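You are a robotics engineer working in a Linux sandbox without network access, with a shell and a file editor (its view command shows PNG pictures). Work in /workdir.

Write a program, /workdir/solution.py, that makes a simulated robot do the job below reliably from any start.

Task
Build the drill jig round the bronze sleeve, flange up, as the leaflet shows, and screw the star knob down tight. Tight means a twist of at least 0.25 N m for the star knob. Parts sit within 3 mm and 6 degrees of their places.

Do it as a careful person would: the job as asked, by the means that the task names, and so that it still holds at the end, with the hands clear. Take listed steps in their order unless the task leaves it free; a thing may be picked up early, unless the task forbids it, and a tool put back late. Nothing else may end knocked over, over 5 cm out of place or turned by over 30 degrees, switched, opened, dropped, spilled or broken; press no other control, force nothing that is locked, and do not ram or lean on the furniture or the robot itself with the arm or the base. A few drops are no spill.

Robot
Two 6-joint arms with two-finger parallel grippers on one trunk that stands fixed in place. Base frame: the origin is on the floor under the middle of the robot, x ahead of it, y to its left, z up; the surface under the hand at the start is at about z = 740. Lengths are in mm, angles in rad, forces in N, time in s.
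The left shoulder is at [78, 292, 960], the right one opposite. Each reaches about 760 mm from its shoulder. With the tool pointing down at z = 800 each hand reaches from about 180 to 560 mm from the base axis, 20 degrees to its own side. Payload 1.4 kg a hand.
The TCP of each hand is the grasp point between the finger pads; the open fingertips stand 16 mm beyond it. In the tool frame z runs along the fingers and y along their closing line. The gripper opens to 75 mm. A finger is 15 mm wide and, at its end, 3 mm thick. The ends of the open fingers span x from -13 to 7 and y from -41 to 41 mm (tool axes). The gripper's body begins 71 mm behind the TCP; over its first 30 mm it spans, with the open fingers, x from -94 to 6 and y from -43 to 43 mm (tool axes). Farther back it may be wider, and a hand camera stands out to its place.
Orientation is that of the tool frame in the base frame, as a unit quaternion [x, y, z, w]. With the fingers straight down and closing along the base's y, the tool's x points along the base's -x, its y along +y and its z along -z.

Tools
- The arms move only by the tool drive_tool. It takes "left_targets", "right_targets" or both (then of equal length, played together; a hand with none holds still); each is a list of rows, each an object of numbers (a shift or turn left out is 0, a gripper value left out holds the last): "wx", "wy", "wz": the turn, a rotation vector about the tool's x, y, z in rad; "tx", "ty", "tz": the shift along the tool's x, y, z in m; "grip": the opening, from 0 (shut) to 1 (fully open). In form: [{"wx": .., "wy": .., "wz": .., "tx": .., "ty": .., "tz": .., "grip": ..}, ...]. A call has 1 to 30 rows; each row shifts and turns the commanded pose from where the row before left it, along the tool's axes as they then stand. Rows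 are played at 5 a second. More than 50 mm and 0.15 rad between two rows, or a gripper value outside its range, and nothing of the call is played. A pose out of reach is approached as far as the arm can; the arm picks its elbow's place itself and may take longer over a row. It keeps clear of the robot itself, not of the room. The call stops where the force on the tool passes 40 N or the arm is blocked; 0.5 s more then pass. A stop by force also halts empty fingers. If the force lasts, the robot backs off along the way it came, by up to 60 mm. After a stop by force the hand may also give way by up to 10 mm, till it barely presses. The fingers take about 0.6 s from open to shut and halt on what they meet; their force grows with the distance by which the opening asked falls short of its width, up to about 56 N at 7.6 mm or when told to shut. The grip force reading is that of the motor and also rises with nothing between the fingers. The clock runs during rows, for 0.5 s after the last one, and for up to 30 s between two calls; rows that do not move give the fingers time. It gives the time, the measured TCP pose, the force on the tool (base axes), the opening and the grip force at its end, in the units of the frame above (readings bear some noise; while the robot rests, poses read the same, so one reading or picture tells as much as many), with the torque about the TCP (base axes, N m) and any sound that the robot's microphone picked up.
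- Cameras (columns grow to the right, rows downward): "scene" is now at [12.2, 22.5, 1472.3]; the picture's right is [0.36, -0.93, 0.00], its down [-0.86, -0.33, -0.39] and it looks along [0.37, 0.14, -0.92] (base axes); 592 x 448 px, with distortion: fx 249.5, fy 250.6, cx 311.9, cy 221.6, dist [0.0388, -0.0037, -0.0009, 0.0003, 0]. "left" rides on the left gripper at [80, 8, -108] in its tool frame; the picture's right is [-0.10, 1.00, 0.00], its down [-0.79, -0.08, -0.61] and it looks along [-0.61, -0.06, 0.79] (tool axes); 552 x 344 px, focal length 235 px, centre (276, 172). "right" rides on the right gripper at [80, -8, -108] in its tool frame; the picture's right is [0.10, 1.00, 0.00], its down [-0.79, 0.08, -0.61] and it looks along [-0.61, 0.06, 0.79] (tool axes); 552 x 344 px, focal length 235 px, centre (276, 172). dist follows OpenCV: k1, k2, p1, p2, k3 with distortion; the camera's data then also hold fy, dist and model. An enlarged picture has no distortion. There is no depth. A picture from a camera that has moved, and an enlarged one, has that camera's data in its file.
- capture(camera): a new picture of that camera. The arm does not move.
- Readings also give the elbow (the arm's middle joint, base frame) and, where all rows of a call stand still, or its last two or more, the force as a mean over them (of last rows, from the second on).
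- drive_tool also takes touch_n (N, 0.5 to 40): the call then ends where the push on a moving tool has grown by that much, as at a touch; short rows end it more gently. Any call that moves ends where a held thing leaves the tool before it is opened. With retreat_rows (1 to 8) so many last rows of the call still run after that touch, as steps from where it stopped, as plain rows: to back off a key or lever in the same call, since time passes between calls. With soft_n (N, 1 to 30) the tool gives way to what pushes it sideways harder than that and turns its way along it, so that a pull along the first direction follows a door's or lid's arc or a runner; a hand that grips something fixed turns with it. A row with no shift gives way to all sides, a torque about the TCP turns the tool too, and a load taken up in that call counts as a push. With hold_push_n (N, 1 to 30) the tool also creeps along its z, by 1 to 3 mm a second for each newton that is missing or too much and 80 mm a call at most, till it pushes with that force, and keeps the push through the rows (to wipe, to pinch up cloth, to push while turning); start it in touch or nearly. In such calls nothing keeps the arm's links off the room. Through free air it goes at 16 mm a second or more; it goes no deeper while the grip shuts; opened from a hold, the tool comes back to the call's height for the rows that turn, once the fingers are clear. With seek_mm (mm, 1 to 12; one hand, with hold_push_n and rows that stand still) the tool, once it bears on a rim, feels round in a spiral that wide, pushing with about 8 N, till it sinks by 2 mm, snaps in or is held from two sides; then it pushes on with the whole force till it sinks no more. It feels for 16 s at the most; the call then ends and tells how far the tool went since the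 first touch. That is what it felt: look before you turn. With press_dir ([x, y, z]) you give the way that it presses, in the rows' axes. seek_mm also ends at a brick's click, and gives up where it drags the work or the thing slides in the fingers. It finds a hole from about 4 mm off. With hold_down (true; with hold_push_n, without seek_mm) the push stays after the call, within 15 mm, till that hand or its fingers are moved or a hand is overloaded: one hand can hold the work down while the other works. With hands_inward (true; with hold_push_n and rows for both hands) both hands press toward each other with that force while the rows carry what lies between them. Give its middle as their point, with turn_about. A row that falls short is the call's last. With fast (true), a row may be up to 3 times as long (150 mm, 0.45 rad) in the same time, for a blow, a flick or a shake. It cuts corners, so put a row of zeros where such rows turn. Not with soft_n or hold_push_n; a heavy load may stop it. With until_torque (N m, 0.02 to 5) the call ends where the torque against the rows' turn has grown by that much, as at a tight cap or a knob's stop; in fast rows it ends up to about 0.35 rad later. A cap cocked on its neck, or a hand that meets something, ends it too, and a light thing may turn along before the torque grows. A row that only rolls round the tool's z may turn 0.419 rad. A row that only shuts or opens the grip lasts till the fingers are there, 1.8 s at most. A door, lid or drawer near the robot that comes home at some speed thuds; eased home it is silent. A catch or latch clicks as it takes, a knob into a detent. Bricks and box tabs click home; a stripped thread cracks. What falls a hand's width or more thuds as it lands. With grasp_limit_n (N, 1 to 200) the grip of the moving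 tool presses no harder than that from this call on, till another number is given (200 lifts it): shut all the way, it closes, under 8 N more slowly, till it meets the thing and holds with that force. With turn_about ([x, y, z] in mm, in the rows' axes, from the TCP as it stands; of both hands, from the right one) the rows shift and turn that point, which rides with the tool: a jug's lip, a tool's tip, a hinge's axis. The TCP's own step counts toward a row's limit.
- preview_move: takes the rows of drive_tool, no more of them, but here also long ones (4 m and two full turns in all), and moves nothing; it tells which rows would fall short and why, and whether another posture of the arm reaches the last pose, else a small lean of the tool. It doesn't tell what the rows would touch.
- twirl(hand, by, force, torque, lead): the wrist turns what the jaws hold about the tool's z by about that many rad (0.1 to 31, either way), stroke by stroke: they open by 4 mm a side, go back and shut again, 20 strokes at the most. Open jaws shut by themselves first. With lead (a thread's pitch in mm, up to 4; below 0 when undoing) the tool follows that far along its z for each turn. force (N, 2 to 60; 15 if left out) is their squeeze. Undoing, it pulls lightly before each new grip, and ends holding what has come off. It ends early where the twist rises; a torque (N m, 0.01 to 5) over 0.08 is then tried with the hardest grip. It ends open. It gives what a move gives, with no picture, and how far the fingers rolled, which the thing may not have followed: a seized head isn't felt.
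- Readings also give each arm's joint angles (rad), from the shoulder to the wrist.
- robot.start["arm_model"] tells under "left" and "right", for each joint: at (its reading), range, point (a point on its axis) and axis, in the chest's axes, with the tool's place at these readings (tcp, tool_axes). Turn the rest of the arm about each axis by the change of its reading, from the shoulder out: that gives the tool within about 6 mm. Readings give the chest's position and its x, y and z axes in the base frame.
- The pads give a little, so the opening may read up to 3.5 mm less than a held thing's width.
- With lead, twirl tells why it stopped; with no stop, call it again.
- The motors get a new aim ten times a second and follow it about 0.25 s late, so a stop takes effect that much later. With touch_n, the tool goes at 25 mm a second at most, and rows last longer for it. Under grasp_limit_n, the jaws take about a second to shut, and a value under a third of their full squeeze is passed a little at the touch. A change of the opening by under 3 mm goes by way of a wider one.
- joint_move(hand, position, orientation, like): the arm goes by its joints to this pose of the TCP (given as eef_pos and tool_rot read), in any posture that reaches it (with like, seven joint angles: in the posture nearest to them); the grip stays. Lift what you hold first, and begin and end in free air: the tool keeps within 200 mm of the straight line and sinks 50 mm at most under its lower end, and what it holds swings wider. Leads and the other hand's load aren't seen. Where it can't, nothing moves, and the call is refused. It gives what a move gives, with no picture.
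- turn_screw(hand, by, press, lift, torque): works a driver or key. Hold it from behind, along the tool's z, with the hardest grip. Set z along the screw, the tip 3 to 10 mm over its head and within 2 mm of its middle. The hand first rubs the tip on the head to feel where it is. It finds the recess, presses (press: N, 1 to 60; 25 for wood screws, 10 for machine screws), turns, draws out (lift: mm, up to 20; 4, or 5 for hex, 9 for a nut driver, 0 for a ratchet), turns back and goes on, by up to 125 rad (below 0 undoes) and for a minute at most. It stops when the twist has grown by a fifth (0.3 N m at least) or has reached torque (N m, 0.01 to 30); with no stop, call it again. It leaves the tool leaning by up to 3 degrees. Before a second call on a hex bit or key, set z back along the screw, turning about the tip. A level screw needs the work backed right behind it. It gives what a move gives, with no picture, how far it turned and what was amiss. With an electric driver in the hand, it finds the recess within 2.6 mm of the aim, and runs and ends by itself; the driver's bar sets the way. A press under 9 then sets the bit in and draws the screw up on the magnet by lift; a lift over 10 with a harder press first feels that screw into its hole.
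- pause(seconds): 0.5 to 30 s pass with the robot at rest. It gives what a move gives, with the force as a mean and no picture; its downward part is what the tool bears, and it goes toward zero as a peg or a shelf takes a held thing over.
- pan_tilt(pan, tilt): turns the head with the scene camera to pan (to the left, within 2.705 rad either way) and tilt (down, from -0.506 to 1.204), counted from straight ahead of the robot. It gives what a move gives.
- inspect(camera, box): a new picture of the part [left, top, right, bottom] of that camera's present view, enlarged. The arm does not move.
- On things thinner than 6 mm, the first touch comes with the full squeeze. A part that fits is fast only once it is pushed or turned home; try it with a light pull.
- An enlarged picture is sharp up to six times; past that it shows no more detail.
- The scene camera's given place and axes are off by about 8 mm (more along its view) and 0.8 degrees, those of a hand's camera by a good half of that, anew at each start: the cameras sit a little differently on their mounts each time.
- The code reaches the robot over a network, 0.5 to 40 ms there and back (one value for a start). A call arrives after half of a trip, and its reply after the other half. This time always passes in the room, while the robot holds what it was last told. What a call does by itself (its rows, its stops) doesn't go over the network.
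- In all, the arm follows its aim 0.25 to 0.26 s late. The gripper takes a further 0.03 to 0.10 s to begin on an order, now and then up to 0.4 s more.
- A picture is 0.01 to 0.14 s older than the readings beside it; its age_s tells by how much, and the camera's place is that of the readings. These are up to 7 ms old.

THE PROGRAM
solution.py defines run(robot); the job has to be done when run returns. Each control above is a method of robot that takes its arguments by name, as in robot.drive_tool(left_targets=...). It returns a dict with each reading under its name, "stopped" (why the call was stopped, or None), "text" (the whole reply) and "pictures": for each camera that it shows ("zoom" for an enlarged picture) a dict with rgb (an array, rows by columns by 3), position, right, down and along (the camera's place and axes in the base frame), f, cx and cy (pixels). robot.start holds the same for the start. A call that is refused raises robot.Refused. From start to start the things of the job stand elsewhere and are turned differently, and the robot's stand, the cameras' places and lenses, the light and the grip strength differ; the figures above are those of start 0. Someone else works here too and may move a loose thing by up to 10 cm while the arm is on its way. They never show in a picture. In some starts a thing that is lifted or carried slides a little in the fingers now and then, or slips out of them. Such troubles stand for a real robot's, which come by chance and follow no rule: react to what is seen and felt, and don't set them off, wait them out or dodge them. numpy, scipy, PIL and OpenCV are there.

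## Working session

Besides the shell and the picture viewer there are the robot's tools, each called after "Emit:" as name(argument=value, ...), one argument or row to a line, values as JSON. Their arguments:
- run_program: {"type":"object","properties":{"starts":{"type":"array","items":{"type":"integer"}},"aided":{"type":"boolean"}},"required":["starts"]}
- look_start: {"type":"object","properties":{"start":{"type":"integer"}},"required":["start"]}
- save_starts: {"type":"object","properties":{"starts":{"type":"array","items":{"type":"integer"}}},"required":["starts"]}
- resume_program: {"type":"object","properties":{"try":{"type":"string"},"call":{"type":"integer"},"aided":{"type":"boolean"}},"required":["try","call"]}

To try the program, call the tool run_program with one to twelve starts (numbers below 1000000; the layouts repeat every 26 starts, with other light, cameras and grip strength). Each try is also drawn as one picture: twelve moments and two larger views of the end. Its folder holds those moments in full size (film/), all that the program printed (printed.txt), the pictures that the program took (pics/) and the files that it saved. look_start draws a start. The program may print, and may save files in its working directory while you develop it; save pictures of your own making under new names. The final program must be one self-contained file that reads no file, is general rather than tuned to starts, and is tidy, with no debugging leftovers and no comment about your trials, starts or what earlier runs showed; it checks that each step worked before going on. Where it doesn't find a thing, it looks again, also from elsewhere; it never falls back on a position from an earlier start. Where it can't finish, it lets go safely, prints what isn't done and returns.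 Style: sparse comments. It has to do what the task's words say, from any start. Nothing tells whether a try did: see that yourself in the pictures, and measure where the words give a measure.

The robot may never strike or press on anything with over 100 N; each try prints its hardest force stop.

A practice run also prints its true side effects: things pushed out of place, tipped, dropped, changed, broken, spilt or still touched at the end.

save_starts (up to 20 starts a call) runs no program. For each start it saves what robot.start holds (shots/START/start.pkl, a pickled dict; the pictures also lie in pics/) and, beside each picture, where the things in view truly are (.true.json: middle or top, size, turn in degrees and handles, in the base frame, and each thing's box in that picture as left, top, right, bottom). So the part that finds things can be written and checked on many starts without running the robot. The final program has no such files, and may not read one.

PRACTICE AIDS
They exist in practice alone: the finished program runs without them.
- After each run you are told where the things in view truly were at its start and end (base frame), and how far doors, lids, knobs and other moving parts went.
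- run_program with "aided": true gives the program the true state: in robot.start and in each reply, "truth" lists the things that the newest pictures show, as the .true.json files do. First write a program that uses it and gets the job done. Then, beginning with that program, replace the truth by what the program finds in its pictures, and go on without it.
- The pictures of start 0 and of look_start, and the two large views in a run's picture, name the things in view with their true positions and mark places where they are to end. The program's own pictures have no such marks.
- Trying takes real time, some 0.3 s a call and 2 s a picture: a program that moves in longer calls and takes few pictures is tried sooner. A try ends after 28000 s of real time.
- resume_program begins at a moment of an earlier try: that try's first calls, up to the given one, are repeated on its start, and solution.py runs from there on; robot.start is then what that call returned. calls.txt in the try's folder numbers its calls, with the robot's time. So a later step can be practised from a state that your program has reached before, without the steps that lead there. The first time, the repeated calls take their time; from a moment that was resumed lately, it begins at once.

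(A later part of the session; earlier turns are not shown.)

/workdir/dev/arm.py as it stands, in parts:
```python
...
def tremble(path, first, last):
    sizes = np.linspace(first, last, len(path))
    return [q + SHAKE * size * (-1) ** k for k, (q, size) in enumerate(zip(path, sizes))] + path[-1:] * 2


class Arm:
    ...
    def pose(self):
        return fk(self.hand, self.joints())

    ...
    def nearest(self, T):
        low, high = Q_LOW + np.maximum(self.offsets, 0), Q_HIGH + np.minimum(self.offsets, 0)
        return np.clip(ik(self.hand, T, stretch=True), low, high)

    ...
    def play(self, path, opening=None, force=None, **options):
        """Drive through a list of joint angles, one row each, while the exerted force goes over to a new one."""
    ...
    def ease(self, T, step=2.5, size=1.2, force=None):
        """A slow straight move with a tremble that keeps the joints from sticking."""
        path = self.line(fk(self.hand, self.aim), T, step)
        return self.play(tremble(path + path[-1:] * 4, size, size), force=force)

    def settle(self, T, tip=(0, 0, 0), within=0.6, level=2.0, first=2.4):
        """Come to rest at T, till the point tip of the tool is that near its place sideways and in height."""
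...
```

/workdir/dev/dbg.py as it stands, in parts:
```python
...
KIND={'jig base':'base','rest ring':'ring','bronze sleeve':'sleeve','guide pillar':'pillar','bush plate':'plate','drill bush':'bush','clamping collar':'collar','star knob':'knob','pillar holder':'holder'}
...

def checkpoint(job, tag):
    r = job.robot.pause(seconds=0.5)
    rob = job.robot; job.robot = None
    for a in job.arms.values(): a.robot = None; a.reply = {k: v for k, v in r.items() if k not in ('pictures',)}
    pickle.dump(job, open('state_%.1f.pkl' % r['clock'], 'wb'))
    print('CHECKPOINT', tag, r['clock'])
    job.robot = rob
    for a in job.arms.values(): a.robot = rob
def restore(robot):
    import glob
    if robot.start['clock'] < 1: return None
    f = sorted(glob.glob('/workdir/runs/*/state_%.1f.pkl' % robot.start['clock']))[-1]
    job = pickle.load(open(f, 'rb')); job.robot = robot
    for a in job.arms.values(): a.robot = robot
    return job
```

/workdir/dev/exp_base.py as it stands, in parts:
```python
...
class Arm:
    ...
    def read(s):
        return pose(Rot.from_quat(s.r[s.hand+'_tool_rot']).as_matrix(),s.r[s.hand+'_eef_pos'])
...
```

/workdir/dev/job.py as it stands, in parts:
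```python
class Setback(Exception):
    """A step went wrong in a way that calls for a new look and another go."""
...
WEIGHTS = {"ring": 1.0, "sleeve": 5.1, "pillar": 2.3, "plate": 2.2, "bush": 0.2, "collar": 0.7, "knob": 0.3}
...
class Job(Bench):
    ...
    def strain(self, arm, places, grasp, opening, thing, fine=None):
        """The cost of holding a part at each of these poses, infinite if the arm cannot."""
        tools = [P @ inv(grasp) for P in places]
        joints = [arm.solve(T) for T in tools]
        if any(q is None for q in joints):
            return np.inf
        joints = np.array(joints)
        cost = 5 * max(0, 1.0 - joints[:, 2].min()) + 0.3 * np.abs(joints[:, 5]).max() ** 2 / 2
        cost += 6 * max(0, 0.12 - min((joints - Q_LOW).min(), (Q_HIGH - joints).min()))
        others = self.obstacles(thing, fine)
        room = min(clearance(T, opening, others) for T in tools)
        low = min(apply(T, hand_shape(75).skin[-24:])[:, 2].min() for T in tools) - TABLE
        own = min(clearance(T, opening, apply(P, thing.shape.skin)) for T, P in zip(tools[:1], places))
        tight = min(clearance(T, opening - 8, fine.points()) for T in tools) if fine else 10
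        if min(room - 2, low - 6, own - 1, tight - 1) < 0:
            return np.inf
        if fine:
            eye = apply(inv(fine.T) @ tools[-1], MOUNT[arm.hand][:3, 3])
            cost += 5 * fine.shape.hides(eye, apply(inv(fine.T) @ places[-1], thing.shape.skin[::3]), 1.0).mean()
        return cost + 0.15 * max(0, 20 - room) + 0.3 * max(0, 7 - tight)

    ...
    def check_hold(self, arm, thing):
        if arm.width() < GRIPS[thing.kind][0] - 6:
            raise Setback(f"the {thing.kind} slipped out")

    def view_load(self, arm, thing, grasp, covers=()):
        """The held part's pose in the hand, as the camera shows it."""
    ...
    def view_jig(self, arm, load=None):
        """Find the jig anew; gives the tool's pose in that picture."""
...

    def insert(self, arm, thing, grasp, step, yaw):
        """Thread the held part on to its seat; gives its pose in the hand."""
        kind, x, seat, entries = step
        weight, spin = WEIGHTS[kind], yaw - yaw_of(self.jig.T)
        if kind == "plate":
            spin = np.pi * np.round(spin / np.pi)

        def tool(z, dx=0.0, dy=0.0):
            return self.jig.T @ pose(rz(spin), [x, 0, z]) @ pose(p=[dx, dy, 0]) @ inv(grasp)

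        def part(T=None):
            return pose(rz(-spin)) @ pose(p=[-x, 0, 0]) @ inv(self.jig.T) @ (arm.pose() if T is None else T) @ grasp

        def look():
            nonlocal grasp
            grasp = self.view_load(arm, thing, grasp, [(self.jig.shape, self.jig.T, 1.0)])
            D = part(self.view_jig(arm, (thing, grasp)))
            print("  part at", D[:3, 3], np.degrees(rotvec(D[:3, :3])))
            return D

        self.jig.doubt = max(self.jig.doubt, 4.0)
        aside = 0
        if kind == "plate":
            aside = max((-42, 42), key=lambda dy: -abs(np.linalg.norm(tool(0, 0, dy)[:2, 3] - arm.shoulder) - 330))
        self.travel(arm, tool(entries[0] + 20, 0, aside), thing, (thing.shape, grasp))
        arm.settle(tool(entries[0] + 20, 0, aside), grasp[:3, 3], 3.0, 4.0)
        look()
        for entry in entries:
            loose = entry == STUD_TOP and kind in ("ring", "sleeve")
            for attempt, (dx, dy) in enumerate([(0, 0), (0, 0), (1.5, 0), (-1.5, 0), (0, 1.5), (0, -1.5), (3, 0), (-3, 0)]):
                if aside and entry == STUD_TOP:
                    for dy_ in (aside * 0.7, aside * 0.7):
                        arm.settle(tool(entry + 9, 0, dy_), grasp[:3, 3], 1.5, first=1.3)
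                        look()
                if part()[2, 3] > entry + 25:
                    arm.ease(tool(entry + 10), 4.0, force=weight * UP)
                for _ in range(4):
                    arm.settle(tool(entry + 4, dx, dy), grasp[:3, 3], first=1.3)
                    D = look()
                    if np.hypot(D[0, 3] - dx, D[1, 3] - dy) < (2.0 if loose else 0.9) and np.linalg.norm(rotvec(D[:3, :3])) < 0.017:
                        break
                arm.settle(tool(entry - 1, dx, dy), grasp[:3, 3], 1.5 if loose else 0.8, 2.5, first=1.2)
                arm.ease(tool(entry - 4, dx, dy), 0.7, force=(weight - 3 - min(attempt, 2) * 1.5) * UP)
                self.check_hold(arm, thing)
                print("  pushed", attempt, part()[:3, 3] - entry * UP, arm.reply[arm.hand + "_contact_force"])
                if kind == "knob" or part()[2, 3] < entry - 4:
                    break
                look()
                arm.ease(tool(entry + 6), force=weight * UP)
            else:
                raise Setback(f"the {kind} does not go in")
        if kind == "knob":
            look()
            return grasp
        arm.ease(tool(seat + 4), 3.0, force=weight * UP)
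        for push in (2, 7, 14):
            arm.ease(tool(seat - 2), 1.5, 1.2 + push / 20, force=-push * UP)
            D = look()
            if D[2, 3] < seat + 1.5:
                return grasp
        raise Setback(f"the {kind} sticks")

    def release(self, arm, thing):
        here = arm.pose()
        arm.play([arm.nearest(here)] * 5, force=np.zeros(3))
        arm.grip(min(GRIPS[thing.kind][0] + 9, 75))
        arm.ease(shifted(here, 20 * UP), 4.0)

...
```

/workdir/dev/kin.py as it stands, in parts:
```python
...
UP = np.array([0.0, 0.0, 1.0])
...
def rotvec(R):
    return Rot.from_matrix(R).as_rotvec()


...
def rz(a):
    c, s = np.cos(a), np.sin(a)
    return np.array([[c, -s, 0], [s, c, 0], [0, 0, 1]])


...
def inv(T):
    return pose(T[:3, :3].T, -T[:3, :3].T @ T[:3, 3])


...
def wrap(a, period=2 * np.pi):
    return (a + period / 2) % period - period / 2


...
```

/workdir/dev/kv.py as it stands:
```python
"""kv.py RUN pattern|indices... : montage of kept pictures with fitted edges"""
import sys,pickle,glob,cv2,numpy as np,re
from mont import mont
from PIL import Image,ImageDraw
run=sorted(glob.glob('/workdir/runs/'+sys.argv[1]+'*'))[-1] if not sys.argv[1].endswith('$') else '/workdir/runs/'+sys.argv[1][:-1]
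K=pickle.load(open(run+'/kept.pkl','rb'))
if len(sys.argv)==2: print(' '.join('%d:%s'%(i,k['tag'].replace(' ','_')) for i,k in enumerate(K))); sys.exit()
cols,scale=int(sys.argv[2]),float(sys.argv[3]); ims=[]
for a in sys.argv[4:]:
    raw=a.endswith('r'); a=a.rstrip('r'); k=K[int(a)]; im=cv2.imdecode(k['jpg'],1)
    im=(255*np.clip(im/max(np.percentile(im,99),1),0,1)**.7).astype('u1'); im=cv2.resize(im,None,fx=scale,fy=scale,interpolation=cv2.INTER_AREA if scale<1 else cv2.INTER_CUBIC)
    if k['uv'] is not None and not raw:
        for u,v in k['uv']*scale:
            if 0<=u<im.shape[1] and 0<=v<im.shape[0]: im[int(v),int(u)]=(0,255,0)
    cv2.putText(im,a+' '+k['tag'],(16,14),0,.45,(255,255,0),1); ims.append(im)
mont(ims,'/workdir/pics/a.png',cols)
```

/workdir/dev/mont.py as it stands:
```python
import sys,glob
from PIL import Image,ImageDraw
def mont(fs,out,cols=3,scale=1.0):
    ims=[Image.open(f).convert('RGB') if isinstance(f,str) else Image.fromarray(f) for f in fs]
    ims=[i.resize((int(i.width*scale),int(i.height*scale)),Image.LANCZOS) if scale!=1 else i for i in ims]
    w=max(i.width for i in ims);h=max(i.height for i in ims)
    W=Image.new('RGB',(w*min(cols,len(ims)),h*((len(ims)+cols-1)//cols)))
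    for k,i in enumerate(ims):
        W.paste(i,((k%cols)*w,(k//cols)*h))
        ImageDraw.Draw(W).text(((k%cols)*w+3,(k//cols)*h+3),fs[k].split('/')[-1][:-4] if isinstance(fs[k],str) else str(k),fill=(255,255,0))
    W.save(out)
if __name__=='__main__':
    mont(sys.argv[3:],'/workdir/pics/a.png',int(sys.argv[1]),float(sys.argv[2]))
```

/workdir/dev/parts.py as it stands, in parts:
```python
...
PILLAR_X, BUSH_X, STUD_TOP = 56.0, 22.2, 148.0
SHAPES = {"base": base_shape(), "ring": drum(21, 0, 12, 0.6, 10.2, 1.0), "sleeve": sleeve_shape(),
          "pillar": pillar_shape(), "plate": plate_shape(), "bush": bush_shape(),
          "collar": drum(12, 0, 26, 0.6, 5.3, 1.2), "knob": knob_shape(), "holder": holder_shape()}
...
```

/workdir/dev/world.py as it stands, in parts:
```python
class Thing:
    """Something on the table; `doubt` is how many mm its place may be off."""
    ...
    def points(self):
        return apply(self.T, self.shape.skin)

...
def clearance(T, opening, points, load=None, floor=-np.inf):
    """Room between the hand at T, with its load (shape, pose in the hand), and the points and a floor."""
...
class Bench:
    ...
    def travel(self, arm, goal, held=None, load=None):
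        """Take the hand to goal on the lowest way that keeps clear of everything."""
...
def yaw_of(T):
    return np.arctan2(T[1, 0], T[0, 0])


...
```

Emit:
run_program(
  starts=[0],
  aided=true,
)

```text
start 0: the program crashed; ended at 8 s after 5 calls; force stops 0; side effects: none; picture: runs/021_start0/film.png
truly, at the start (base frame, mm): jig base middle [319.0, 145.0, 814.0], turned -171.0 degrees; rest ring middle [464.0, 63.0, 746.0], turned 159.0 degrees; bronze sleeve middle [504.0, 238.0, 771.0], turned -69.0 degrees; guide pillar middle [529.0, -174.0, 796.0], turned -92.0 degrees; drill bush middle [327.0, -195.0, 752.0], turned -138.0 degrees; guide pillar middle [526.0, -230.0, 796.0], turned -92.0 degrees; drill bush middle [402.0, 7.0, 752.0], turned 160.0 degrees; bush plate middle [433.0, 356.0, 746.0], turned -41.0 degrees; clamping collar middle [368.0, -50.0, 753.0], turned -83.0 degrees; star knob middle [600.0, -243.0, 753.0], turned 175.0 degrees; pillar holder middle [525.0, -258.0, 750.0], turned -92.0 degrees
truly, at the end (base frame, mm): jig base middle [319.0, 145.0, 814.0], turned -171.0 degrees; rest ring middle [464.0, 63.0, 746.0], turned 159.0 degrees; bronze sleeve middle [504.0, 238.0, 771.0], turned -69.0 degrees; guide pillar middle [529.0, -174.0, 796.0], turned -92.0 degrees; drill bush middle [327.0, -195.0, 752.0], turned -138.0 degrees; guide pillar middle [526.0, -230.0, 796.0], turned -92.0 degrees; drill bush middle [402.0, 7.0, 752.0], turned 160.0 degrees; bush plate middle [433.0, 356.0, 746.0], turned -41.0 degrees; clamping collar middle [368.0, -50.0, 753.0], turned -83.0 degrees; star knob middle [600.0, -243.0, 753.0], turned 175.0 degrees; pillar holder middle [525.0, -258.0, 750.0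], turned -92.0 degrees
Traceback (most recent call last):
  File "solution.py", line 1213, in run
    checkpoint(j,step)
    ~~~~~~~~~~^^^^^^^^
  File "solution.py", line 1182, in checkpoint
    pickle.dump(job, open('state_%.1f.pkl' % r['clock'], 'wb'))
    ~~~~~~~~~~~^^^^^^^^^^^^^^^^^^^^^^^^^^^^^^^^^^^^^^^^^^^^^^^^
_pickle.PicklingError: Can't pickle <class '<run_path>.Job'>: import of module '<run_path>' failed
```

```bash
cd /workdir/dev; python3 - <<'E'
s=open('dbg.py').read()
s=s.replace("def checkpoint(job, tag):",'''class Pk(pickle.Pickler):
    def persistent_id(self, o):
        if isinstance(o, type) and globals().get(o.__name__) is o and o.__module__ == '<run_path>': return o.__name__
        if isinstance(o, Shape):
            for k, v in SHAPES.items():
                if v is o: return 'shape:' + k
class Un(pickle.Unpickler):
    def persistent_load(self, n): return SHAPES[n[6:]] if n.startswith('shape:') else globals()[n]
def checkpoint(job, tag):''')
s=s.replace("pickle.dump(job, open('state_%.1f.pkl' % r['clock'], 'wb'))","f = open('state_%.1f.pkl' % r['clock'], 'wb'); Pk(f).dump(job); f.close()")
s=s.replace("job = pickle.load(open(f, 'rb'))","job = Un(open(f, 'rb')).load()")
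open('dbg.py','w').write(s)
E
./build.sh kin.py vis.py parts.py arm.py world.py job.py dbg.py e9.py
```

```text
(no output)
```

Emit:
run_program(
  starts=[0],
  aided=true,
)

```text
start 0: the program ran to its end; ended at 980 s after 528 calls; force stops 1, the hardest at 40 N; side effects: jig bush is still touched; picture: runs/022_start0/film.png
truly, at the start (base frame, mm): jig base middle [319.0, 145.0, 814.0], turned -171.0 degrees; rest ring middle [464.0, 63.0, 746.0], turned 159.0 degrees; bronze sleeve middle [504.0, 238.0, 771.0], turned -69.0 degrees; guide pillar middle [529.0, -174.0, 796.0], turned -92.0 degrees; drill bush middle [327.0, -195.0, 752.0], turned -138.0 degrees; guide pillar middle [526.0, -230.0, 796.0], turned -92.0 degrees; drill bush middle [402.0, 7.0, 752.0], turned 160.0 degrees; bush plate middle [433.0, 356.0, 746.0], turned -41.0 degrees; clamping collar middle [368.0, -50.0, 753.0], turned -83.0 degrees; star knob middle [600.0, -243.0, 753.0], turned 175.0 degrees; pillar holder middle [525.0, -258.0, 750.0], turned -92.0 degrees
truly, at the end (base frame, mm): jig base middle [319.0, 145.0, 814.0], turned -171.0 degrees; rest ring middle [319.0, 145.0, 766.0], turned -96.0 degrees; bronze sleeve middle [319.0, 145.0, 803.0], turned -99.0 degrees; guide pillar middle [264.0, 136.0, 796.0], turned -78.0 degrees; drill bush middle [342.0, 148.0, 847.0], turned 26.0 degrees; guide pillar middle [375.0, 153.0, 796.0], turned -3.0 degrees; drill bush middle [296.0, 141.0, 847.0], turned -169.0 degrees; bush plate middle [319.0, 144.0, 840.0], turned 8.0 degrees; clamping collar middle [368.0, -50.0, 753.0], turned -83.0 degrees; star knob middle [600.0, -243.0, 753.0], turned 175.0 degrees
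.74 415 [ 0.84 -0.57  1.04] [-0.1  -0.27] sd [0.25 0.07 0.21]
  part at [ -1.28  -0.07 108.88] [0.03 0.19 0.01]
  pushed 3 [ -3.71   2.97 -10.29] [0.9, -1.2, 0.4]
  load 0.81 252 [ 0.49 -0.1  -0.2 ] [-0.18 -0.5  -0.  ]
  jig 0.78 383 [-0.53 -0.05  0.04] [-0.31  0.06] sd [0.2  0.08 0.19]
  part at [-0.16  0.27 95.23] [ 0.72  0.2  -0.31]
  jig 0.81 694 [ 0.26 -0.99  0.22] [-0.24  0.16] sd [0.17 0.04 0.16]
CHECKPOINT ('bush', -22.2, 95, (106,)) 854.4
bush right cost 3.3 [-13. 180.] t 854.4
  locate bush 0.75 190 [ 318.64 -201.45  737.1 ] [-8.36 -6.45 -2.9 ]
  locate bush 0.80 383 [ 318.23 -202.    738.94] [-0.41 -0.55  1.84]
  locate bush 0.76 397 [ 317.43 -201.04  739.29] [-0.8   0.96  0.35]
  at grasp [ 1.29 -1.03 -0.43]
  width 15.4 56.1
  trim [-0.94 -2.31  1.99  2.13  0.62  6.16] [1.3, 0.6, -1.4]
  load 0.72 246 [ 0.92 -0.06 -0.2 ] [-0.53  1.11  0.  ]
  load 0.78 248 [-0.46 -0.04  1.03] [0.02 0.1  0.  ]
  jig 0.78 465 [-1.38 -5.08  0.84] [ 0.3  -0.15] sd [0.08 0.07 0.28]
  part at [ -1.09  -4.52 125.27] [ 0.5   0.55 -0.35]
  load 0.78 248 [0.04 0.06 0.05] [ 0.15 -0.12 -0.  ]
  jig 0.74 428 [-2.7  -0.97 -3.51] [0.83 0.03] sd [0.09 0.07 0.28]
  part at [ -4.76  -4.79 123.03] [-1.28  1.88 -0.05]
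  load 0.79 248 [-0.06  0.03  0.08] [0.12 0.05 0.  ]
  jig 0.68 458 [-0.34 -1.69 -1.89] [0.01 0.26] sd [0.09 0.07 0.33]
  part at [ -5.07  -4.81 122.09] [-1.22  0.15 -0.03]
STOP stopped in row 5 (right hand): the force on the tool passed its limit at 40 N (the readings are from after the stop); the commanded pose is now the measured one []
  load 0.76 247 [ 0.42 -0.04  0.56] [-0.11 -1.31  0.  ]
  jig 0.70 510 [0.55 2.89 4.73] [ 0.43 -0.17] sd [0.08 0.07 0.23]
  part at [ -6.45   3.61 107.71] [ 0.49  1.28 -0.63]
  load 0.74 248 [-0.2  -0.1   0.11] [-0.23  0.35  0.  ]
  jig 0.76 475 [0.93 0.25 1.01] [ 0.29 -0.23] sd [0.08 0.06 0.22]
  part at [  0.54   0.34 108.75] [-0.02  0.26  0.04]
  pushed 0 [ 0.89 -0.04 -5.87] [0.1, -3.1, 0.8]
  load 0.74 233 [-0.97  0.07  1.25] [ 0.29  1.23 -0.  ]
  jig 0.73 448 [-1.35  0.87 -1.39] [ 0.21 -0.58] sd [0.08 0.07 0.23]
  part at [-1.89  0.05 97.03] [0.56 1.21 0.29]
  load 0.73 232 [-0.2   0.03  0.23] [ 0.1   0.27 -0.  ]
  jig 0.72 446 [-1.74  0.14 -1.57] [ 0.57 -0.49] sd [0.08 0.07 0.23]
  part at [-2.11 -0.01 97.5 ] [-0.09  1.31  0.01]
  load 0.74 232 [-0.01 -0.03  0.02] [-0.06  0.02 -0.  ]
  jig 0.72 448 [-1.8  -1.8  -1.86] [ 0.96 -0.11] sd [0.08 0.07 0.23]
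  part at [-2.13 -0.07 97.27] [-0.54  1.07  0.13]
SETBACK the bush sticks
```

```bash
cd /workdir; grep -v "^  load" runs/022_start0/printed.txt | cut -c1-130 | sed -n '1,400p' | awk '/CHECKPOINT \(.plate/{f=1} f' | head -120; cd dev; python3 kv.py 022 | tr ' ' '\n' | tail -50 | tr '\n' ' '
```

```text
CHECKPOINT ('plate', 0, 94, (148.0, 107)) 579.8
plate left cost 1.7 [10.    9.24] t 579.8
  locate plate 0.82 383 [431.16 359.66 740.67] [-1.84  3.66  0.67]
  locate plate 0.83 460 [430.83 360.21 740.98] [-0.34  0.55  0.31]
  locate plate 0.82 462 [430.43 361.14 741.22] [-0.4   0.94  0.24]
  at grasp [-0.11 -0.85 -0.99]
  width 49.4 56.1
  trim [ -4.84   0.67 -11.09   3.69  -0.26  -0.96] [1.1, 0.1, -3.4]
  jig 0.70 493 [2.43 4.53 1.5 ] [-0.36  0.32] sd [0.16 0.1  0.27]
  part at [ -1.99 -49.42 167.21] [ 0.84 -0.02  0.94]
  jig 0.76 244 [-0.52  0.59  0.12] [-0.12  0.3 ] sd [0.19 0.1  0.32]
  part at [ -0.74 -31.61 158.3 ] [ 0.4  -0.25 -0.52]
  jig 0.75 241 [-0.02  0.33  0.15] [-0.14  0.29] sd [0.19 0.1  0.34]
  part at [  0.39 -31.03 158.03] [ 0.18 -0.17 -0.22]
  jig 0.85 67 [-0.55  0.1  -1.24] [-0.08 -0.  ] sd [0.3  0.38 0.74]
  part at [  1.75  -0.29 153.63] [-0.16 -0.21  0.13]
  jig 0.86 72 [-0.37 -0.51 -0.13] [-0.04 -0.02] sd [0.29 0.31 0.7 ]
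  part at [  1.33  -0.68 152.25] [-0.06 -0.07 -0.15]
  jig 0.87 77 [-0.05  0.04 -0.15] [-0.   -0.04] sd [0.28 0.3  0.7 ]
  part at [  0.47  -0.38 151.82] [ 0.09  0.07 -0.01]
  pushed 0 [-1.41  1.76 -6.97] [-0.9, 0.9, -1.8]
  jig 0.79 163 [ 0.18 -0.46  1.27] [-0.24  0.21] sd [0.22 0.08 0.34]
  part at [  0.61  -0.31 109.52] [0.29 0.5  0.29]
  pushed 0 [-0.62  0.5  -5.03] [1.0, -0.6, -0.3]
  jig 0.81 169 [-0.54  0.89 -0.66] [0.   0.23] sd [0.29 0.08 0.25]
  part at [ 0.49 -0.53 93.55] [ 0.37 -0.03 -0.1 ]
  jig 0.72 614 [ 0.99 -0.35  0.05] [-0.09 -0.19] sd [0.17 0.04 0.2 ]
CHECKPOINT ('bush', 22.2, 95, (106,)) 697.6
bush left cost 1.2 [20. 15.] t 697.6
  locate bush 0.74 190 [403.96   7.34 739.98] [ 1.96  0.34 -0.02]
  locate bush 0.74 447 [402.53   9.01 742.96] [-1.43  1.67  2.98]
  locate bush 0.75 465 [401.8    8.92 743.04] [-0.74 -0.09  0.08]
  at grasp [0.85 0.46 0.83]
  width 15.4 56.1
  trim [ -0.27  -2.82 -12.56   3.39   3.3    2.74] [-1.5, -0.2, -1.8]
  jig 0.79 492 [ 0.23 -0.   -0.66] [-0.12 -0.25] sd [0.22 0.05 0.19]
  part at [ -0.68  -0.83 129.57] [-0.44  0.14 -0.09]
  jig 0.73 429 [-0.23 -0.01  0.09] [-0.09 -0.27] sd [0.24 0.07 0.2 ]
  part at [  0.62  -0.65 110.67] [ 0.16  0.03 -0.09]
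  pushed 0 [ 0.73 -0.02 -0.15] [-2.7, 0.2, 4.5]
  jig 0.74 422 [-0.02  1.11 -0.65] [-0.02 -0.29] sd [0.24 0.07 0.19]
  part at [  1.37  -1.82 106.38] [-0.25 -0.2  -0.31]
  jig 0.73 434 [-0.07 -0.89  0.61] [-0.1  -0.27] sd [0.23 0.06 0.19]
  part at [  2.24  -1.26 109.82] [0.21 0.07 0.3 ]
  jig 0.76 420 [-0.42 -0.41 -0.28] [-0.07 -0.28] sd [0.24 0.06 0.2 ]
  part at [  1.83  -0.38 110.57] [ 0.09 -0.16  0.24]
  jig 0.73 426 [ 0.27 -0.02  0.18] [-0.09 -0.23] sd [0.24 0.07 0.2 ]
  part at [  0.59  -0.67 109.32] [ 0.19  0.11 -0.02]
  pushed 1 [ 0.17 -0.56 -0.57] [-0.4, -0.2, 9.0]
  jig 0.72 423 [-0.58  0.63 -0.79] [-0.01 -0.3 ] sd [0.24 0.07 0.19]
  part at [  1.37  -1.81 106.44] [-0.38 -0.16 -0.08]
  jig 0.73 425 [0.85 0.18 0.99] [-0.04 -0.2 ] sd [0.24 0.07 0.19]
  part at [  1.8   -0.61 109.36] [ 0.23 -0.04  0.13]
  pushed 2 [ 2.18 -0.17 -1.03] [-0.8, -0.5, 12.5]
  jig 0.74 420 [-0.48  0.72 -1.22] [-0.02 -0.33] sd [0.23 0.07 0.19]
  part at [  3.52  -1.29 106.29] [-0.05 -0.11 -0.05]
  jig 0.74 415 [ 0.84 -0.57  1.04] [-0.1  -0.27] sd [0.25 0.07 0.21]
  part at [ -1.28  -0.07 108.88] [0.03 0.19 0.01]
  pushed 3 [ -3.71   2.97 -10.29] [0.9, -1.2, 0.4]
  jig 0.78 383 [-0.53 -0.05  0.04] [-0.31  0.06] sd [0.2  0.08 0.19]
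  part at [-0.16  0.27 95.23] [ 0.72  0.2  -0.31]
  jig 0.81 694 [ 0.26 -0.99  0.22] [-0.24  0.16] sd [0.17 0.04 0.16]
CHECKPOINT ('bush', -22.2, 95, (106,)) 854.4
bush right cost 3.3 [-13. 180.] t 854.4
  locate bush 0.75 190 [ 318.64 -201.45  737.1 ] [-8.36 -6.45 -2.9 ]
  locate bush 0.80 383 [ 318.23 -202.    738.94] [-0.41 -0.55  1.84]
  locate bush 0.76 397 [ 317.43 -201.04  739.29] [-0.8   0.96  0.35]
  at grasp [ 1.29 -1.03 -0.43]
  width 15.4 56.1
  trim [-0.94 -2.31  1.99  2.13  0.62  6.16] [1.3, 0.6, -1.4]
  jig 0.78 465 [-1.38 -5.08  0.84] [ 0.3  -0.15] sd [0.08 0.07 0.28]
  part at [ -1.09  -4.52 125.27] [ 0.5   0.55 -0.35]
  jig 0.74 428 [-2.7  -0.97 -3.51] [0.83 0.03] sd [0.09 0.07 0.28]
  part at [ -4.76  -4.79 123.03] [-1.28  1.88 -0.05]
  jig 0.68 458 [-0.34 -1.69 -1.89] [0.01 0.26] sd [0.09 0.07 0.33]
  part at [ -5.07  -4.81 122.09] [-1.22  0.15 -0.03]
STOP stopped in row 5 (right hand): the force on the tool passed its limit at 40 N (the readings are from after the stop); the com
  jig 0.70 510 [0.55 2.89 4.73] [ 0.43 -0.17] sd [0.08 0.07 0.23]
  part at [ -6.45   3.61 107.71] [ 0.49  1.28 -0.63]
  jig 0.76 475 [0.93 0.25 1.01] [ 0.29 -0.23] sd [0.08 0.06 0.22]
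  part at [  0.54   0.34 108.75] [-0.02  0.26  0.04]
  pushed 0 [ 0.89 -0.04 -5.87] [0.1, -3.1, 0.8]
  jig 0.73 448 [-1.35  0.87 -1.39] [ 0.21 -0.58] sd [0.08 0.07 0.23]
  part at [-1.89  0.05 97.03] [0.56 1.21 0.29]
  jig 0.72 446 [-1.74  0.14 -1.57] [ 0.57 -0.49] sd [0.08 0.07 0.23]
  part at [-2.11 -0.01 97.5 ] [-0.09  1.31  0.01]
  jig 0.72 448 [-1.8  -1.8  -1.86] [ 0.96 -0.11] sd [0.08 0.07 0.23]
  part at [-2.13 -0.07 97.27] [-0.54  1.07  0.13]
SETBACK the bush sticks
99:load_plate 100:jig 101:jig 102:locate_bush 103:locate_bush 104:locate_bush 105:load_bush 106:load_bush 107:jig 108:load_bush 109:jig 110:load_bush 111:jig 112:load_bush 113:jig 114:load_bush 115:jig 116:load_bush 117:jig 118:load_bush 119:jig 120:load_bush 121:jig 122:load_bush 123:jig 124:load_bush 125:jig 126:load_bush 127:jig 128:jig 129:locate_bush 130:locate_bush 131:locate_bush 132:load_bush 133:load_bush 134:jig 135:load_bush 136:jig 137:load_bush 138:jig 139:load_bush 140:jig 141:load_bush 142:jig 143:load_bush 144:jig 145:load_bush 146:jig 147:load_bush 148:jig 
```

```bash
cd /workdir/dev; python3 kv.py 022 3 0.9 134 136 138 140 148 107; tail -60 ../runs/022_start0/calls.txt | cut -c1-150 | head -30; ls ../runs/022_start0 ../runs/022_start0/film
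```

```text
469 886.9 s drive_tool
470 889.4 s drive_tool
471 889.4 s inspect
472 896.2 s drive_tool
473 896.9 s drive_tool
474 900.5 s drive_tool
475 900.5 s inspect
476 900.7 s inspect
477 904.6 s drive_tool
478 906.3 s drive_tool
479 908.0 s drive_tool
480 909.8 s drive_tool
481 911.5 s drive_tool
482 913.2 s drive_tool
483 915.0 s drive_tool
484 915.0 s inspect
485 915.2 s inspect
486 918.3 s drive_tool
487 920.0 s drive_tool
488 921.7 s drive_tool
489 923.5 s drive_tool
490 925.2 s drive_tool
491 926.9 s drive_tool
492 928.7 s drive_tool
493 928.7 s inspect
494 928.9 s inspect
495 932.0 s drive_tool
496 933.8 s drive_tool
497 935.5 s drive_tool
498 937.2 s drive_tool
../runs/022_start0:
calls.txt
film
film.png
kept.pkl
pics
printed.txt
solution.py
stat.pkl
state_190.3.pkl
state_310.3.pkl
state_493.4.pkl
state_579.8.pkl
state_697.6.pkl
state_8.2.pkl
state_854.4.pkl

../runs/022_start0/film:
00_0s.png
01_45s.png
02_85s.png
03_122s.png
04_178s.png
05_246s.png
06_307s.png
07_436s.png
08_601s.png
09_745s.png
10_875s.png
11_980s.png
```

View /workdir/pics/a.png

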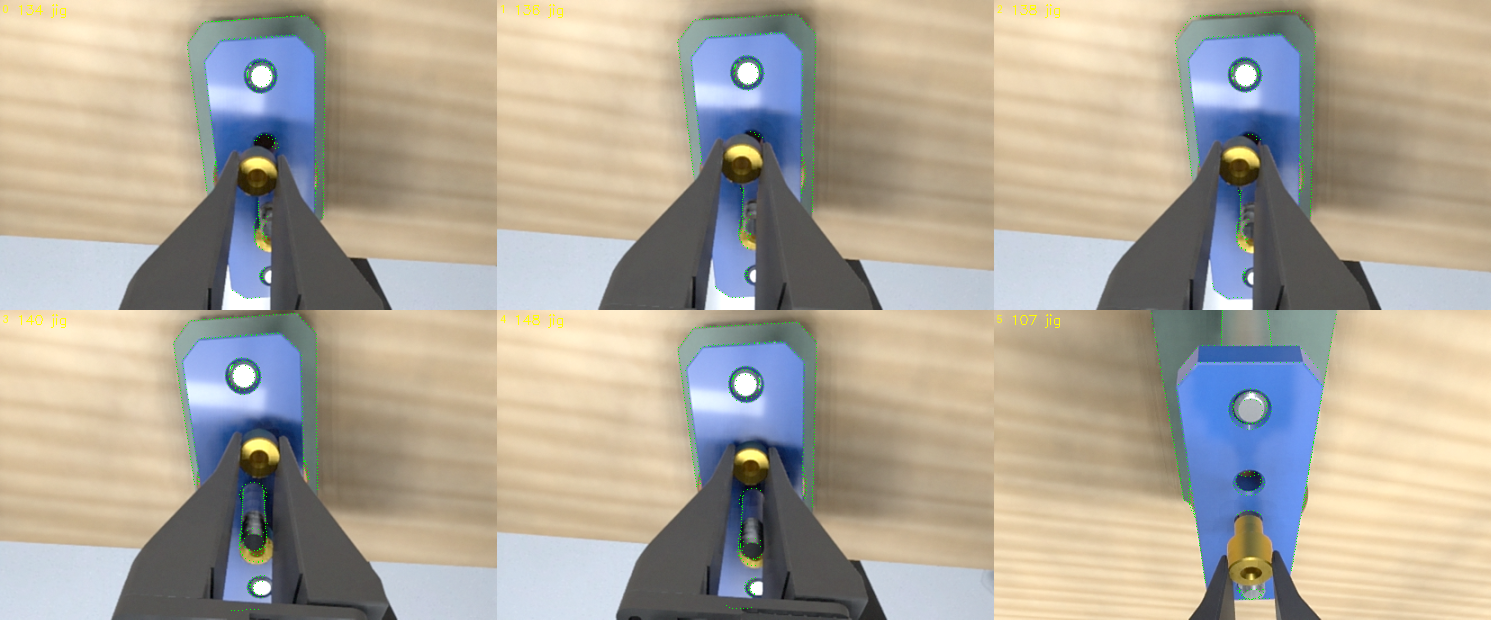

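View /workdir/runs/022_start0/film.png

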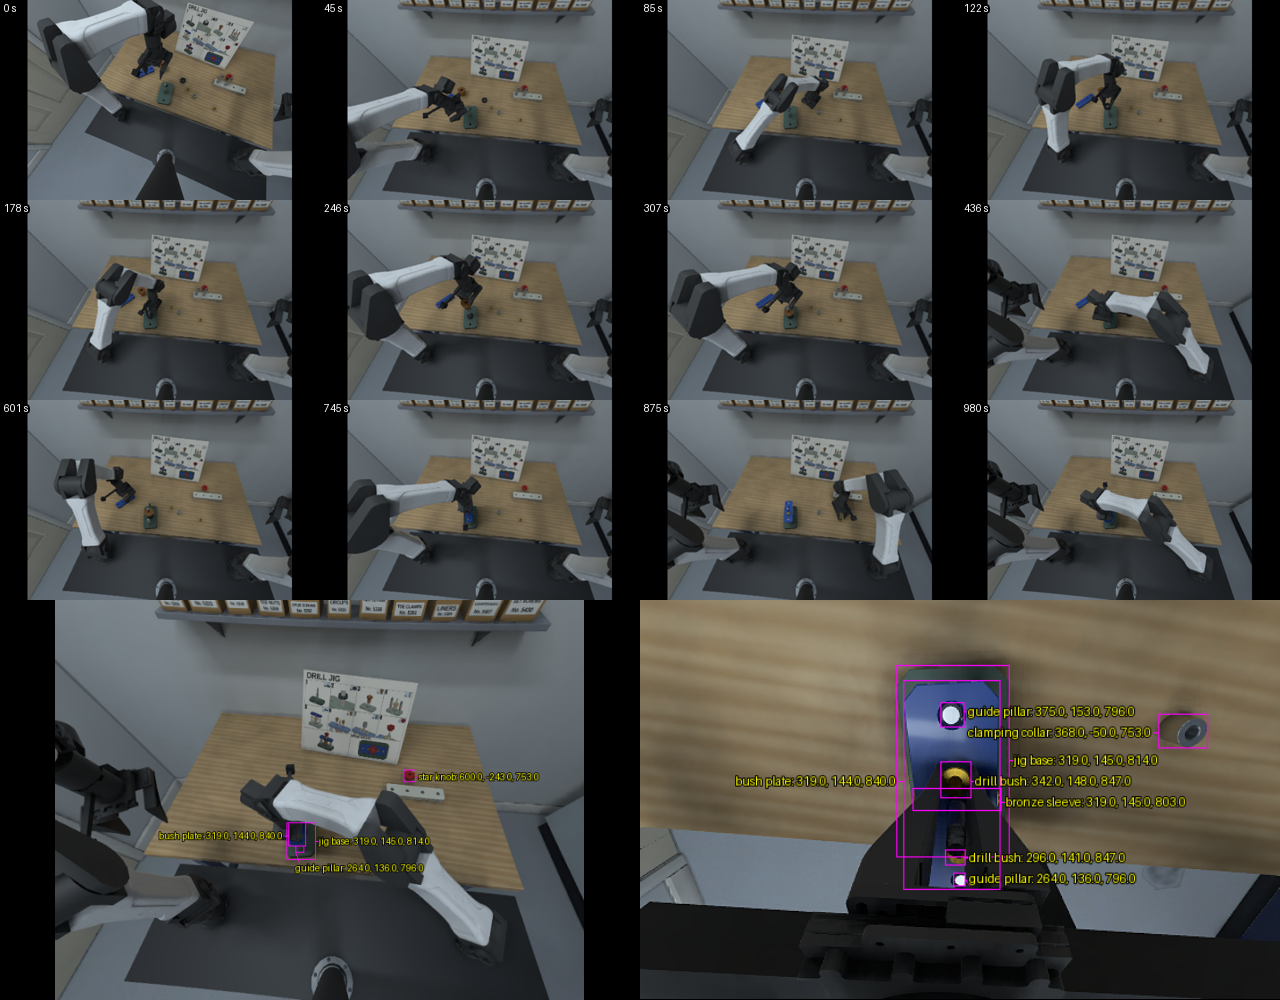

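```bash
cd /workdir/dev; python3 - <<'E'
s=open('job.py').read()
s=s.replace('''        tight = min(clearance(T, opening - 8, fine.points()) for T in tools) if fine else 10
        if min(room - 2, low - 6, own - 1, tight - 1) < 0:''','''        tight = min(clearance(T, w, fine.points()) for T in tools for w in (opening - 8, opening - 17)) if fine else 10
        if min(room - 2, low - 6, own - 1, tight - 3.5) < 0:''')
s=s.replace("0.3 * max(0, 7 - tight)","0.4 * max(0, 9 - tight)")
old=s[s.index('    def insert(self'):s.index('    def release(self')]
new='''    def insert(self, arm, thing, grasp, step, yaw):
        """Thread the held part on to its seat; gives its pose in the hand."""
        kind, x, seat, entries = step
        weight, spin = WEIGHTS[kind], yaw - yaw_of(self.jig.T)
        if kind == "plate":
            spin = np.pi * np.round(spin / np.pi)

        def tool(z, dx=0.0, dy=0.0):
            return self.jig.T @ pose(rz(spin), [x, 0, z]) @ pose(p=[dx, dy, 0]) @ inv(grasp)

        def part(T=None):
            return pose(rz(-spin)) @ pose(p=[-x, 0, 0]) @ inv(self.jig.T) @ (arm.pose() if T is None else T) @ grasp

        def look(at_load):
            nonlocal grasp
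            self.check_hold(arm, thing)
            if at_load:
                grasp = self.view_load(arm, thing, grasp, [(self.jig.shape, self.jig.T, 1.0)])
            D = part(self.view_jig(arm, (thing, grasp)))
            print("  part at", D[:3, 3], np.degrees(rotvec(D[:3, :3])))
            return D

        def hover(z, dy, within, at_load):
            for _ in range(3):
                arm.settle(tool(z, 0, dy), grasp[:3, 3], 0.6 * within, first=1.3)
                D, at_load = look(at_load), False
                if np.hypot(D[0, 3], D[1, 3] - dy) < within and np.linalg.norm(rotvec(D[:3, :3])) < 0.017:
                    break

        def entered(entry):
            print("  pushed", part()[:3, 3] - entry * UP, arm.reply[arm.hand + "_contact_force"])
            return part()[2, 3] < entry - 5

        aside = 0
        if kind == "plate":
            aside = min((-1, 1), key=lambda k: abs(np.linalg.norm(tool(0, 0, 40 * k)[:2, 3] - arm.shoulder) - 330))
        self.jig.doubt = max(self.jig.doubt, 4.0)
        self.travel(arm, tool(entries[0] + 20, 0, 42 * aside), thing, (thing.shape, grasp))
        arm.settle(tool(entries[0] + 20, 0, 42 * aside), grasp[:3, 3], 3.0, 4.0)
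        look(True)
        for entry in entries:
            within = 2.0 if entry == STUD_TOP and kind in ("ring", "sleeve") else 1.0
            for attempt in range(4):
                if part()[2, 3] > entry + 25:
                    arm.ease(tool(entry + 10), 4.0, force=weight * UP)
                if aside and entry == STUD_TOP:
                    hover(entry + 9, 30 * aside, 3.0, attempt > 0)
                hover(entry + 4.5, 0, within, attempt > 0 or entry < entries[0])
                arm.settle(tool(entry - 1), grasp[:3, 3], 0.8 * within, 2.5, first=1.2)
                push = (weight - 3 - attempt) * UP
                arm.ease(tool(entry - 6), 0.9, force=push)
                if kind == "knob" or entered(entry):
                    break
                miss = np.clip(look(False)[:2, 3], -3, 3)
                turn = np.linspace(0, 8 * np.pi, 48)
                spiral = (np.minimum(turn / 3.5, 5.0)[:, None] * np.c_[np.cos(turn), np.sin(turn)] - miss) * np.minimum(turn[::-1] / 2, 1)[:, None]
                arm.play(tremble([arm.nearest(tool(entry - 6, *d)) for d in spiral], 1.0, 1.0))
                if entered(entry):
                    break
                arm.ease(tool(entry + 7), force=weight * UP)
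            else:
                raise Setback(f"the {kind} does not go in")
        if kind == "knob":
            look(True)
            return grasp
        arm.ease(tool(seat + 4), 3.0, force=weight * UP)
        for push in (1, 6, 12):
            arm.ease(tool(seat - 2), 1.5, 1.2 + push / 20, force=-push * UP)
            if look(push > 1)[2, 3] < seat + 3:
                return grasp
        raise Setback(f"the {kind} sticks")

'''
s=s.replace(old,new)
open('job.py','w').write(s)
E
./build.sh kin.py vis.py parts.py arm.py world.py job.py dbg.py e9.py; grep pause ../runs/022_start0/calls.txt
```

```text
5 8.2 s pause
91 190.3 s pause
160 310.3 s pause
246 493.4 s pause
293 579.8 s pause
360 697.6 s pause
454 854.4 s pause
```

Emit:
resume_program(
  try="022_start0",
  call=454,
  aided=true,
)

```text
start 0: the program crashed; ended at 854 s after 0 calls; force stops 0; side effects: none; picture: runs/023_start0/film.png
truly, at the start (base frame, mm): jig base middle [319.0, 145.0, 814.0], turned -171.0 degrees; rest ring middle [464.0, 63.0, 746.0], turned 159.0 degrees; bronze sleeve middle [504.0, 238.0, 771.0], turned -69.0 degrees; guide pillar middle [529.0, -174.0, 796.0], turned -92.0 degrees; drill bush middle [327.0, -195.0, 752.0], turned -138.0 degrees; guide pillar middle [526.0, -230.0, 796.0], turned -92.0 degrees; drill bush middle [402.0, 7.0, 752.0], turned 160.0 degrees; bush plate middle [433.0, 356.0, 746.0], turned -41.0 degrees; clamping collar middle [368.0, -50.0, 753.0], turned -83.0 degrees; star knob middle [600.0, -243.0, 753.0], turned 175.0 degrees; pillar holder middle [525.0, -258.0, 750.0], turned -92.0 degrees
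truly, at the end (base frame, mm): jig base middle [319.0, 145.0, 814.0], turned -171.0 degrees; rest ring middle [320.0, 145.0, 766.0], turned -96.0 degrees; bronze sleeve middle [319.0, 145.0, 803.0], turned -99.0 degrees; guide pillar middle [264.0, 137.0, 796.0], turned -78.0 degrees; drill bush middle [327.0, -195.0, 752.0], turned -138.0 degrees; guide pillar middle [374.0, 153.0, 796.0], turned -2.0 degrees; drill bush middle [292.0, 142.0, 854.0], turned -143.0 degrees; bush plate middle [319.0, 145.0, 840.0], turned 8.0 degrees; clamping collar middle [368.0, -50.0, 753.0], turned -83.0 degrees; star knob middle [600.0, -243.0, 753.0], turned 175.0 degrees; pillar holder middle [524.0, -258.0, 750.0], turned -92.0 degrees
Traceback (most recent call last):
  File "solution.py", line 1224, in run
    j=restore(robot)
  File "solution.py", line 1207, in restore
    f = sorted(glob.glob('/workdir/runs/*/state_%.1f.pkl' % robot.start['clock']))[-1]
        ~~~~~~~~~~~~~~~~~~~~~~~~~~~~~~~~~~~~~~~~~~~~~~~~~~~~~~~~~~~~~~~~~~~~~~~~~~^^^^
IndexError: list index out of range
```

```bash
cd /workdir/dev; cat > plan0.py <<'E'
import json,sys,time
src=''.join(open(f).read() for f in 'kin.py vis.py parts.py arm.py world.py job.py dbg.py'.split()); exec(src)
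class R: start={h+k:v for h,y in (('left',450),('right',-450)) for k,v in (('_tool_rot',[0,1,0,0]),('_eef_pos',[210,y,1000]),('_gripper_width',75))}
def layout(k):
    T=json.load(open(f'/workdir/shots/{k}/pics/000_scene.true.json'))['things']
    if k:
        L=pickle.load(open(f'/workdir/runs/011_start{k}/log.pkl','rb'))
        T=max((e['truth'] for e in L if e.get('truth')),key=len) if isinstance(L,list) else T
    return [Thing(KIND[t['name']], pose(rz(np.radians(t['yaw'])), [*t['centre'][:2], t['foot_top_z'][0]]), 12.0) for t in T if t['name'] in KIND]
if __name__=='__main__':
  for k in range(13):
    th=layout(k)
    print(k,' '.join('%s(%d,%d|%d,%d%s)'%(t.kind,*t.T[:2,3],*[np.hypot(t.T[0,3]-60,t.T[1,3]-y) for y in (300,-300)],'|%d'%np.degrees(wrap(yaw_of(t.T),np.pi)) if t.kind in('base','plate','holder') else '') for t in sorted(th,key=lambda t:t.kind)))
E
python3 -c "
import pickle
L=pickle.load(open('/workdir/runs/011_start1/log.pkl','rb')); print(type(L),len(L)); e=L[0]; print(type(e), e.keys() if isinstance(e,dict) else [type(x) for x in e])
print([ (e.get('tag'), len(e.get('truth',[]))) for e in L])
"; python3 plan0.py
```

```text
<class 'list'> 16
<class 'dict'> dict_keys(['tag', 'cam', 'pic', 'read', 'cmd', 'truth'])
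[('fingers', 11), ('fingers', 11), ('fingers', 11), ('fingers', 11), ('fingers', 11), ('fingers', 11), ('wide', 10), ('raw', 10), ('tile', 10), ('tile', 10), ('tile', 10), ('tile', 10), ('tile', 10), ('tile', 10), ('tile', 10), ('tile', 10)]
0 base(319,145|301,514|9) bush(327,-195|562,286) bush(402,7|450,459) collar(368,-50|466,396) holder(525,-258|726,466|88) knob(600,-243|765,543) pillar(529,-174|666,485) pillar(526,-230|705,471) plate(433,356|377,754|-41) ring(464,63|468,543) sleeve(504,238|448,697)
1 base(337,122|329,504|0) bush(309,-113|482,311) bush(551,-77|619,539) collar(354,11|412,427) holder(500,-231|689,445|-90) knob(441,-60|524,450) pillar(500,-147|627,465) pillar(500,-203|668,450) plate(535,64|530,598|-81) ring(448,223|395,651) sleeve(461,396|412,803)
2 base(352,-245|618,297|65) bush(550,-211|707,498) bush(546,-34|589,554) collar(502,65|500,573) holder(492,-241|692,436|-89) knob(283,3|371,376) pillar(491,-157|628,454) pillar(492,-213|670,440) plate(503,179|459,652|-68) ring(529,453|493,887) sleeve(294,238|242,586)
3 base(437,110|422,556|4) bush(594,103|569,669) bush(428,-10|481,468) collar(510,228|455,693) holder(500,-109|600,479|-86) knob(307,-33|414,363) pillar(494,-25|542,513) pillar(498,-81|580,489) plate(393,528|403,892|-79) ring(284,372|235,708) sleeve(509,446|472,870)
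4 base(584,14|596,610|-6) bush(463,-413|819,418) bush(357,-19|435,408) collar(328,-288|646,268) holder(615,-228|766,559|83) knob(413,-217|626,362) pillar(623,-144|717,584) pillar(618,-200|749,566) plate(476,152|441,614|17) ring(414,-17|475,453) sleeve(415,251|358,655)
5 base(648,210|594,778|-51) bush(460,154|425,605) bush(519,158|480,648) collar(428,32|455,495) holder(530,-42|581,536|76) knob(389,187|347,587) pillar(551,39|556,596) pillar(537,-15|571,555) plate(388,520|394,883|74) ring(574,529|562,975) sleeve(495,245|438,697)
6 base(551,250|493,737|52) bush(467,15|496,514) bush(349,146|327,531) collar(415,146|386,570) knob(422,232|368,643) pillar(609,47|604,649) pillar(617,-9|636,628) plate(521,504|504,926|-60) ring(427,71|432,521) sleeve(359,362|305,726)
7 base(464,93|453,563|81) bush(615,-43|652,611) bush(350,-222|597,300) collar(388,-95|513,386) holder(533,-215|699,480|65) knob(409,-249|650,352) pillar(569,-139|672,533) pillar(545,-190|689,497) plate(467,401|419,810|77) ring(539,-55|596,538) sleeve(428,250|371,661)
8 base(370,143|347,540|47) bush(429,-49|507,446) bush(323,-163|532,296) collar(581,45|580,624) holder(543,-119|639,515|-80) knob(643,-66|688,628) pillar(529,-36|576,538) pillar(538,-92|618,521) plate(620,284|560,809|-24) ring(357,471|342,826) sleeve(376,317|316,693)
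9 base(377,101|374,511|-45) bush(396,-138|552,373) bush(738,-299|904,678) collar(424,-203|620,376) holder(525,-196|679,476|-88) knob(418,-305|702,358) pillar(522,-112|619,498) pillar(524,-168|659,482) plate(584,298|524,795|-6) ring(430,262|371,672) sleeve(519,24|535,561)
10 base(487,265|428,708|-11) bush(557,-290|771,497) bush(354,-186|568,315) collar(342,-79|472,358) holder(464,-171|620,424|-89) knob(615,-196|744,564) pillar(463,-87|558,455) pillar(464,-143|599,433) plate(498,82|489,581|20) ring(515,391|464,827) sleeve(266,165|246,508)
11 base(461,186|416,630|-35) bush(335,51|370,445) bush(538,-18|574,554) collar(478,340|419,764) knob(422,-27|487,453) pillar(612,164|568,721) pillar(619,109|590,692) plate(580,506|559,959|-86) ring(332,323|272,679) sleeve(363,551|393,903)
12 base(400,137|377,553|80) bush(352,-6|422,414) bush(391,-36|471,423) collar(610,101|584,680) holder(564,-145|672,527|-78) knob(675,-148|760,633) pillar(546,-63|606,540) pillar(558,-118|650,530) plate(576,241|519,747|63) ring(375,294|315,672) sleeve(464,295|404,719)
```

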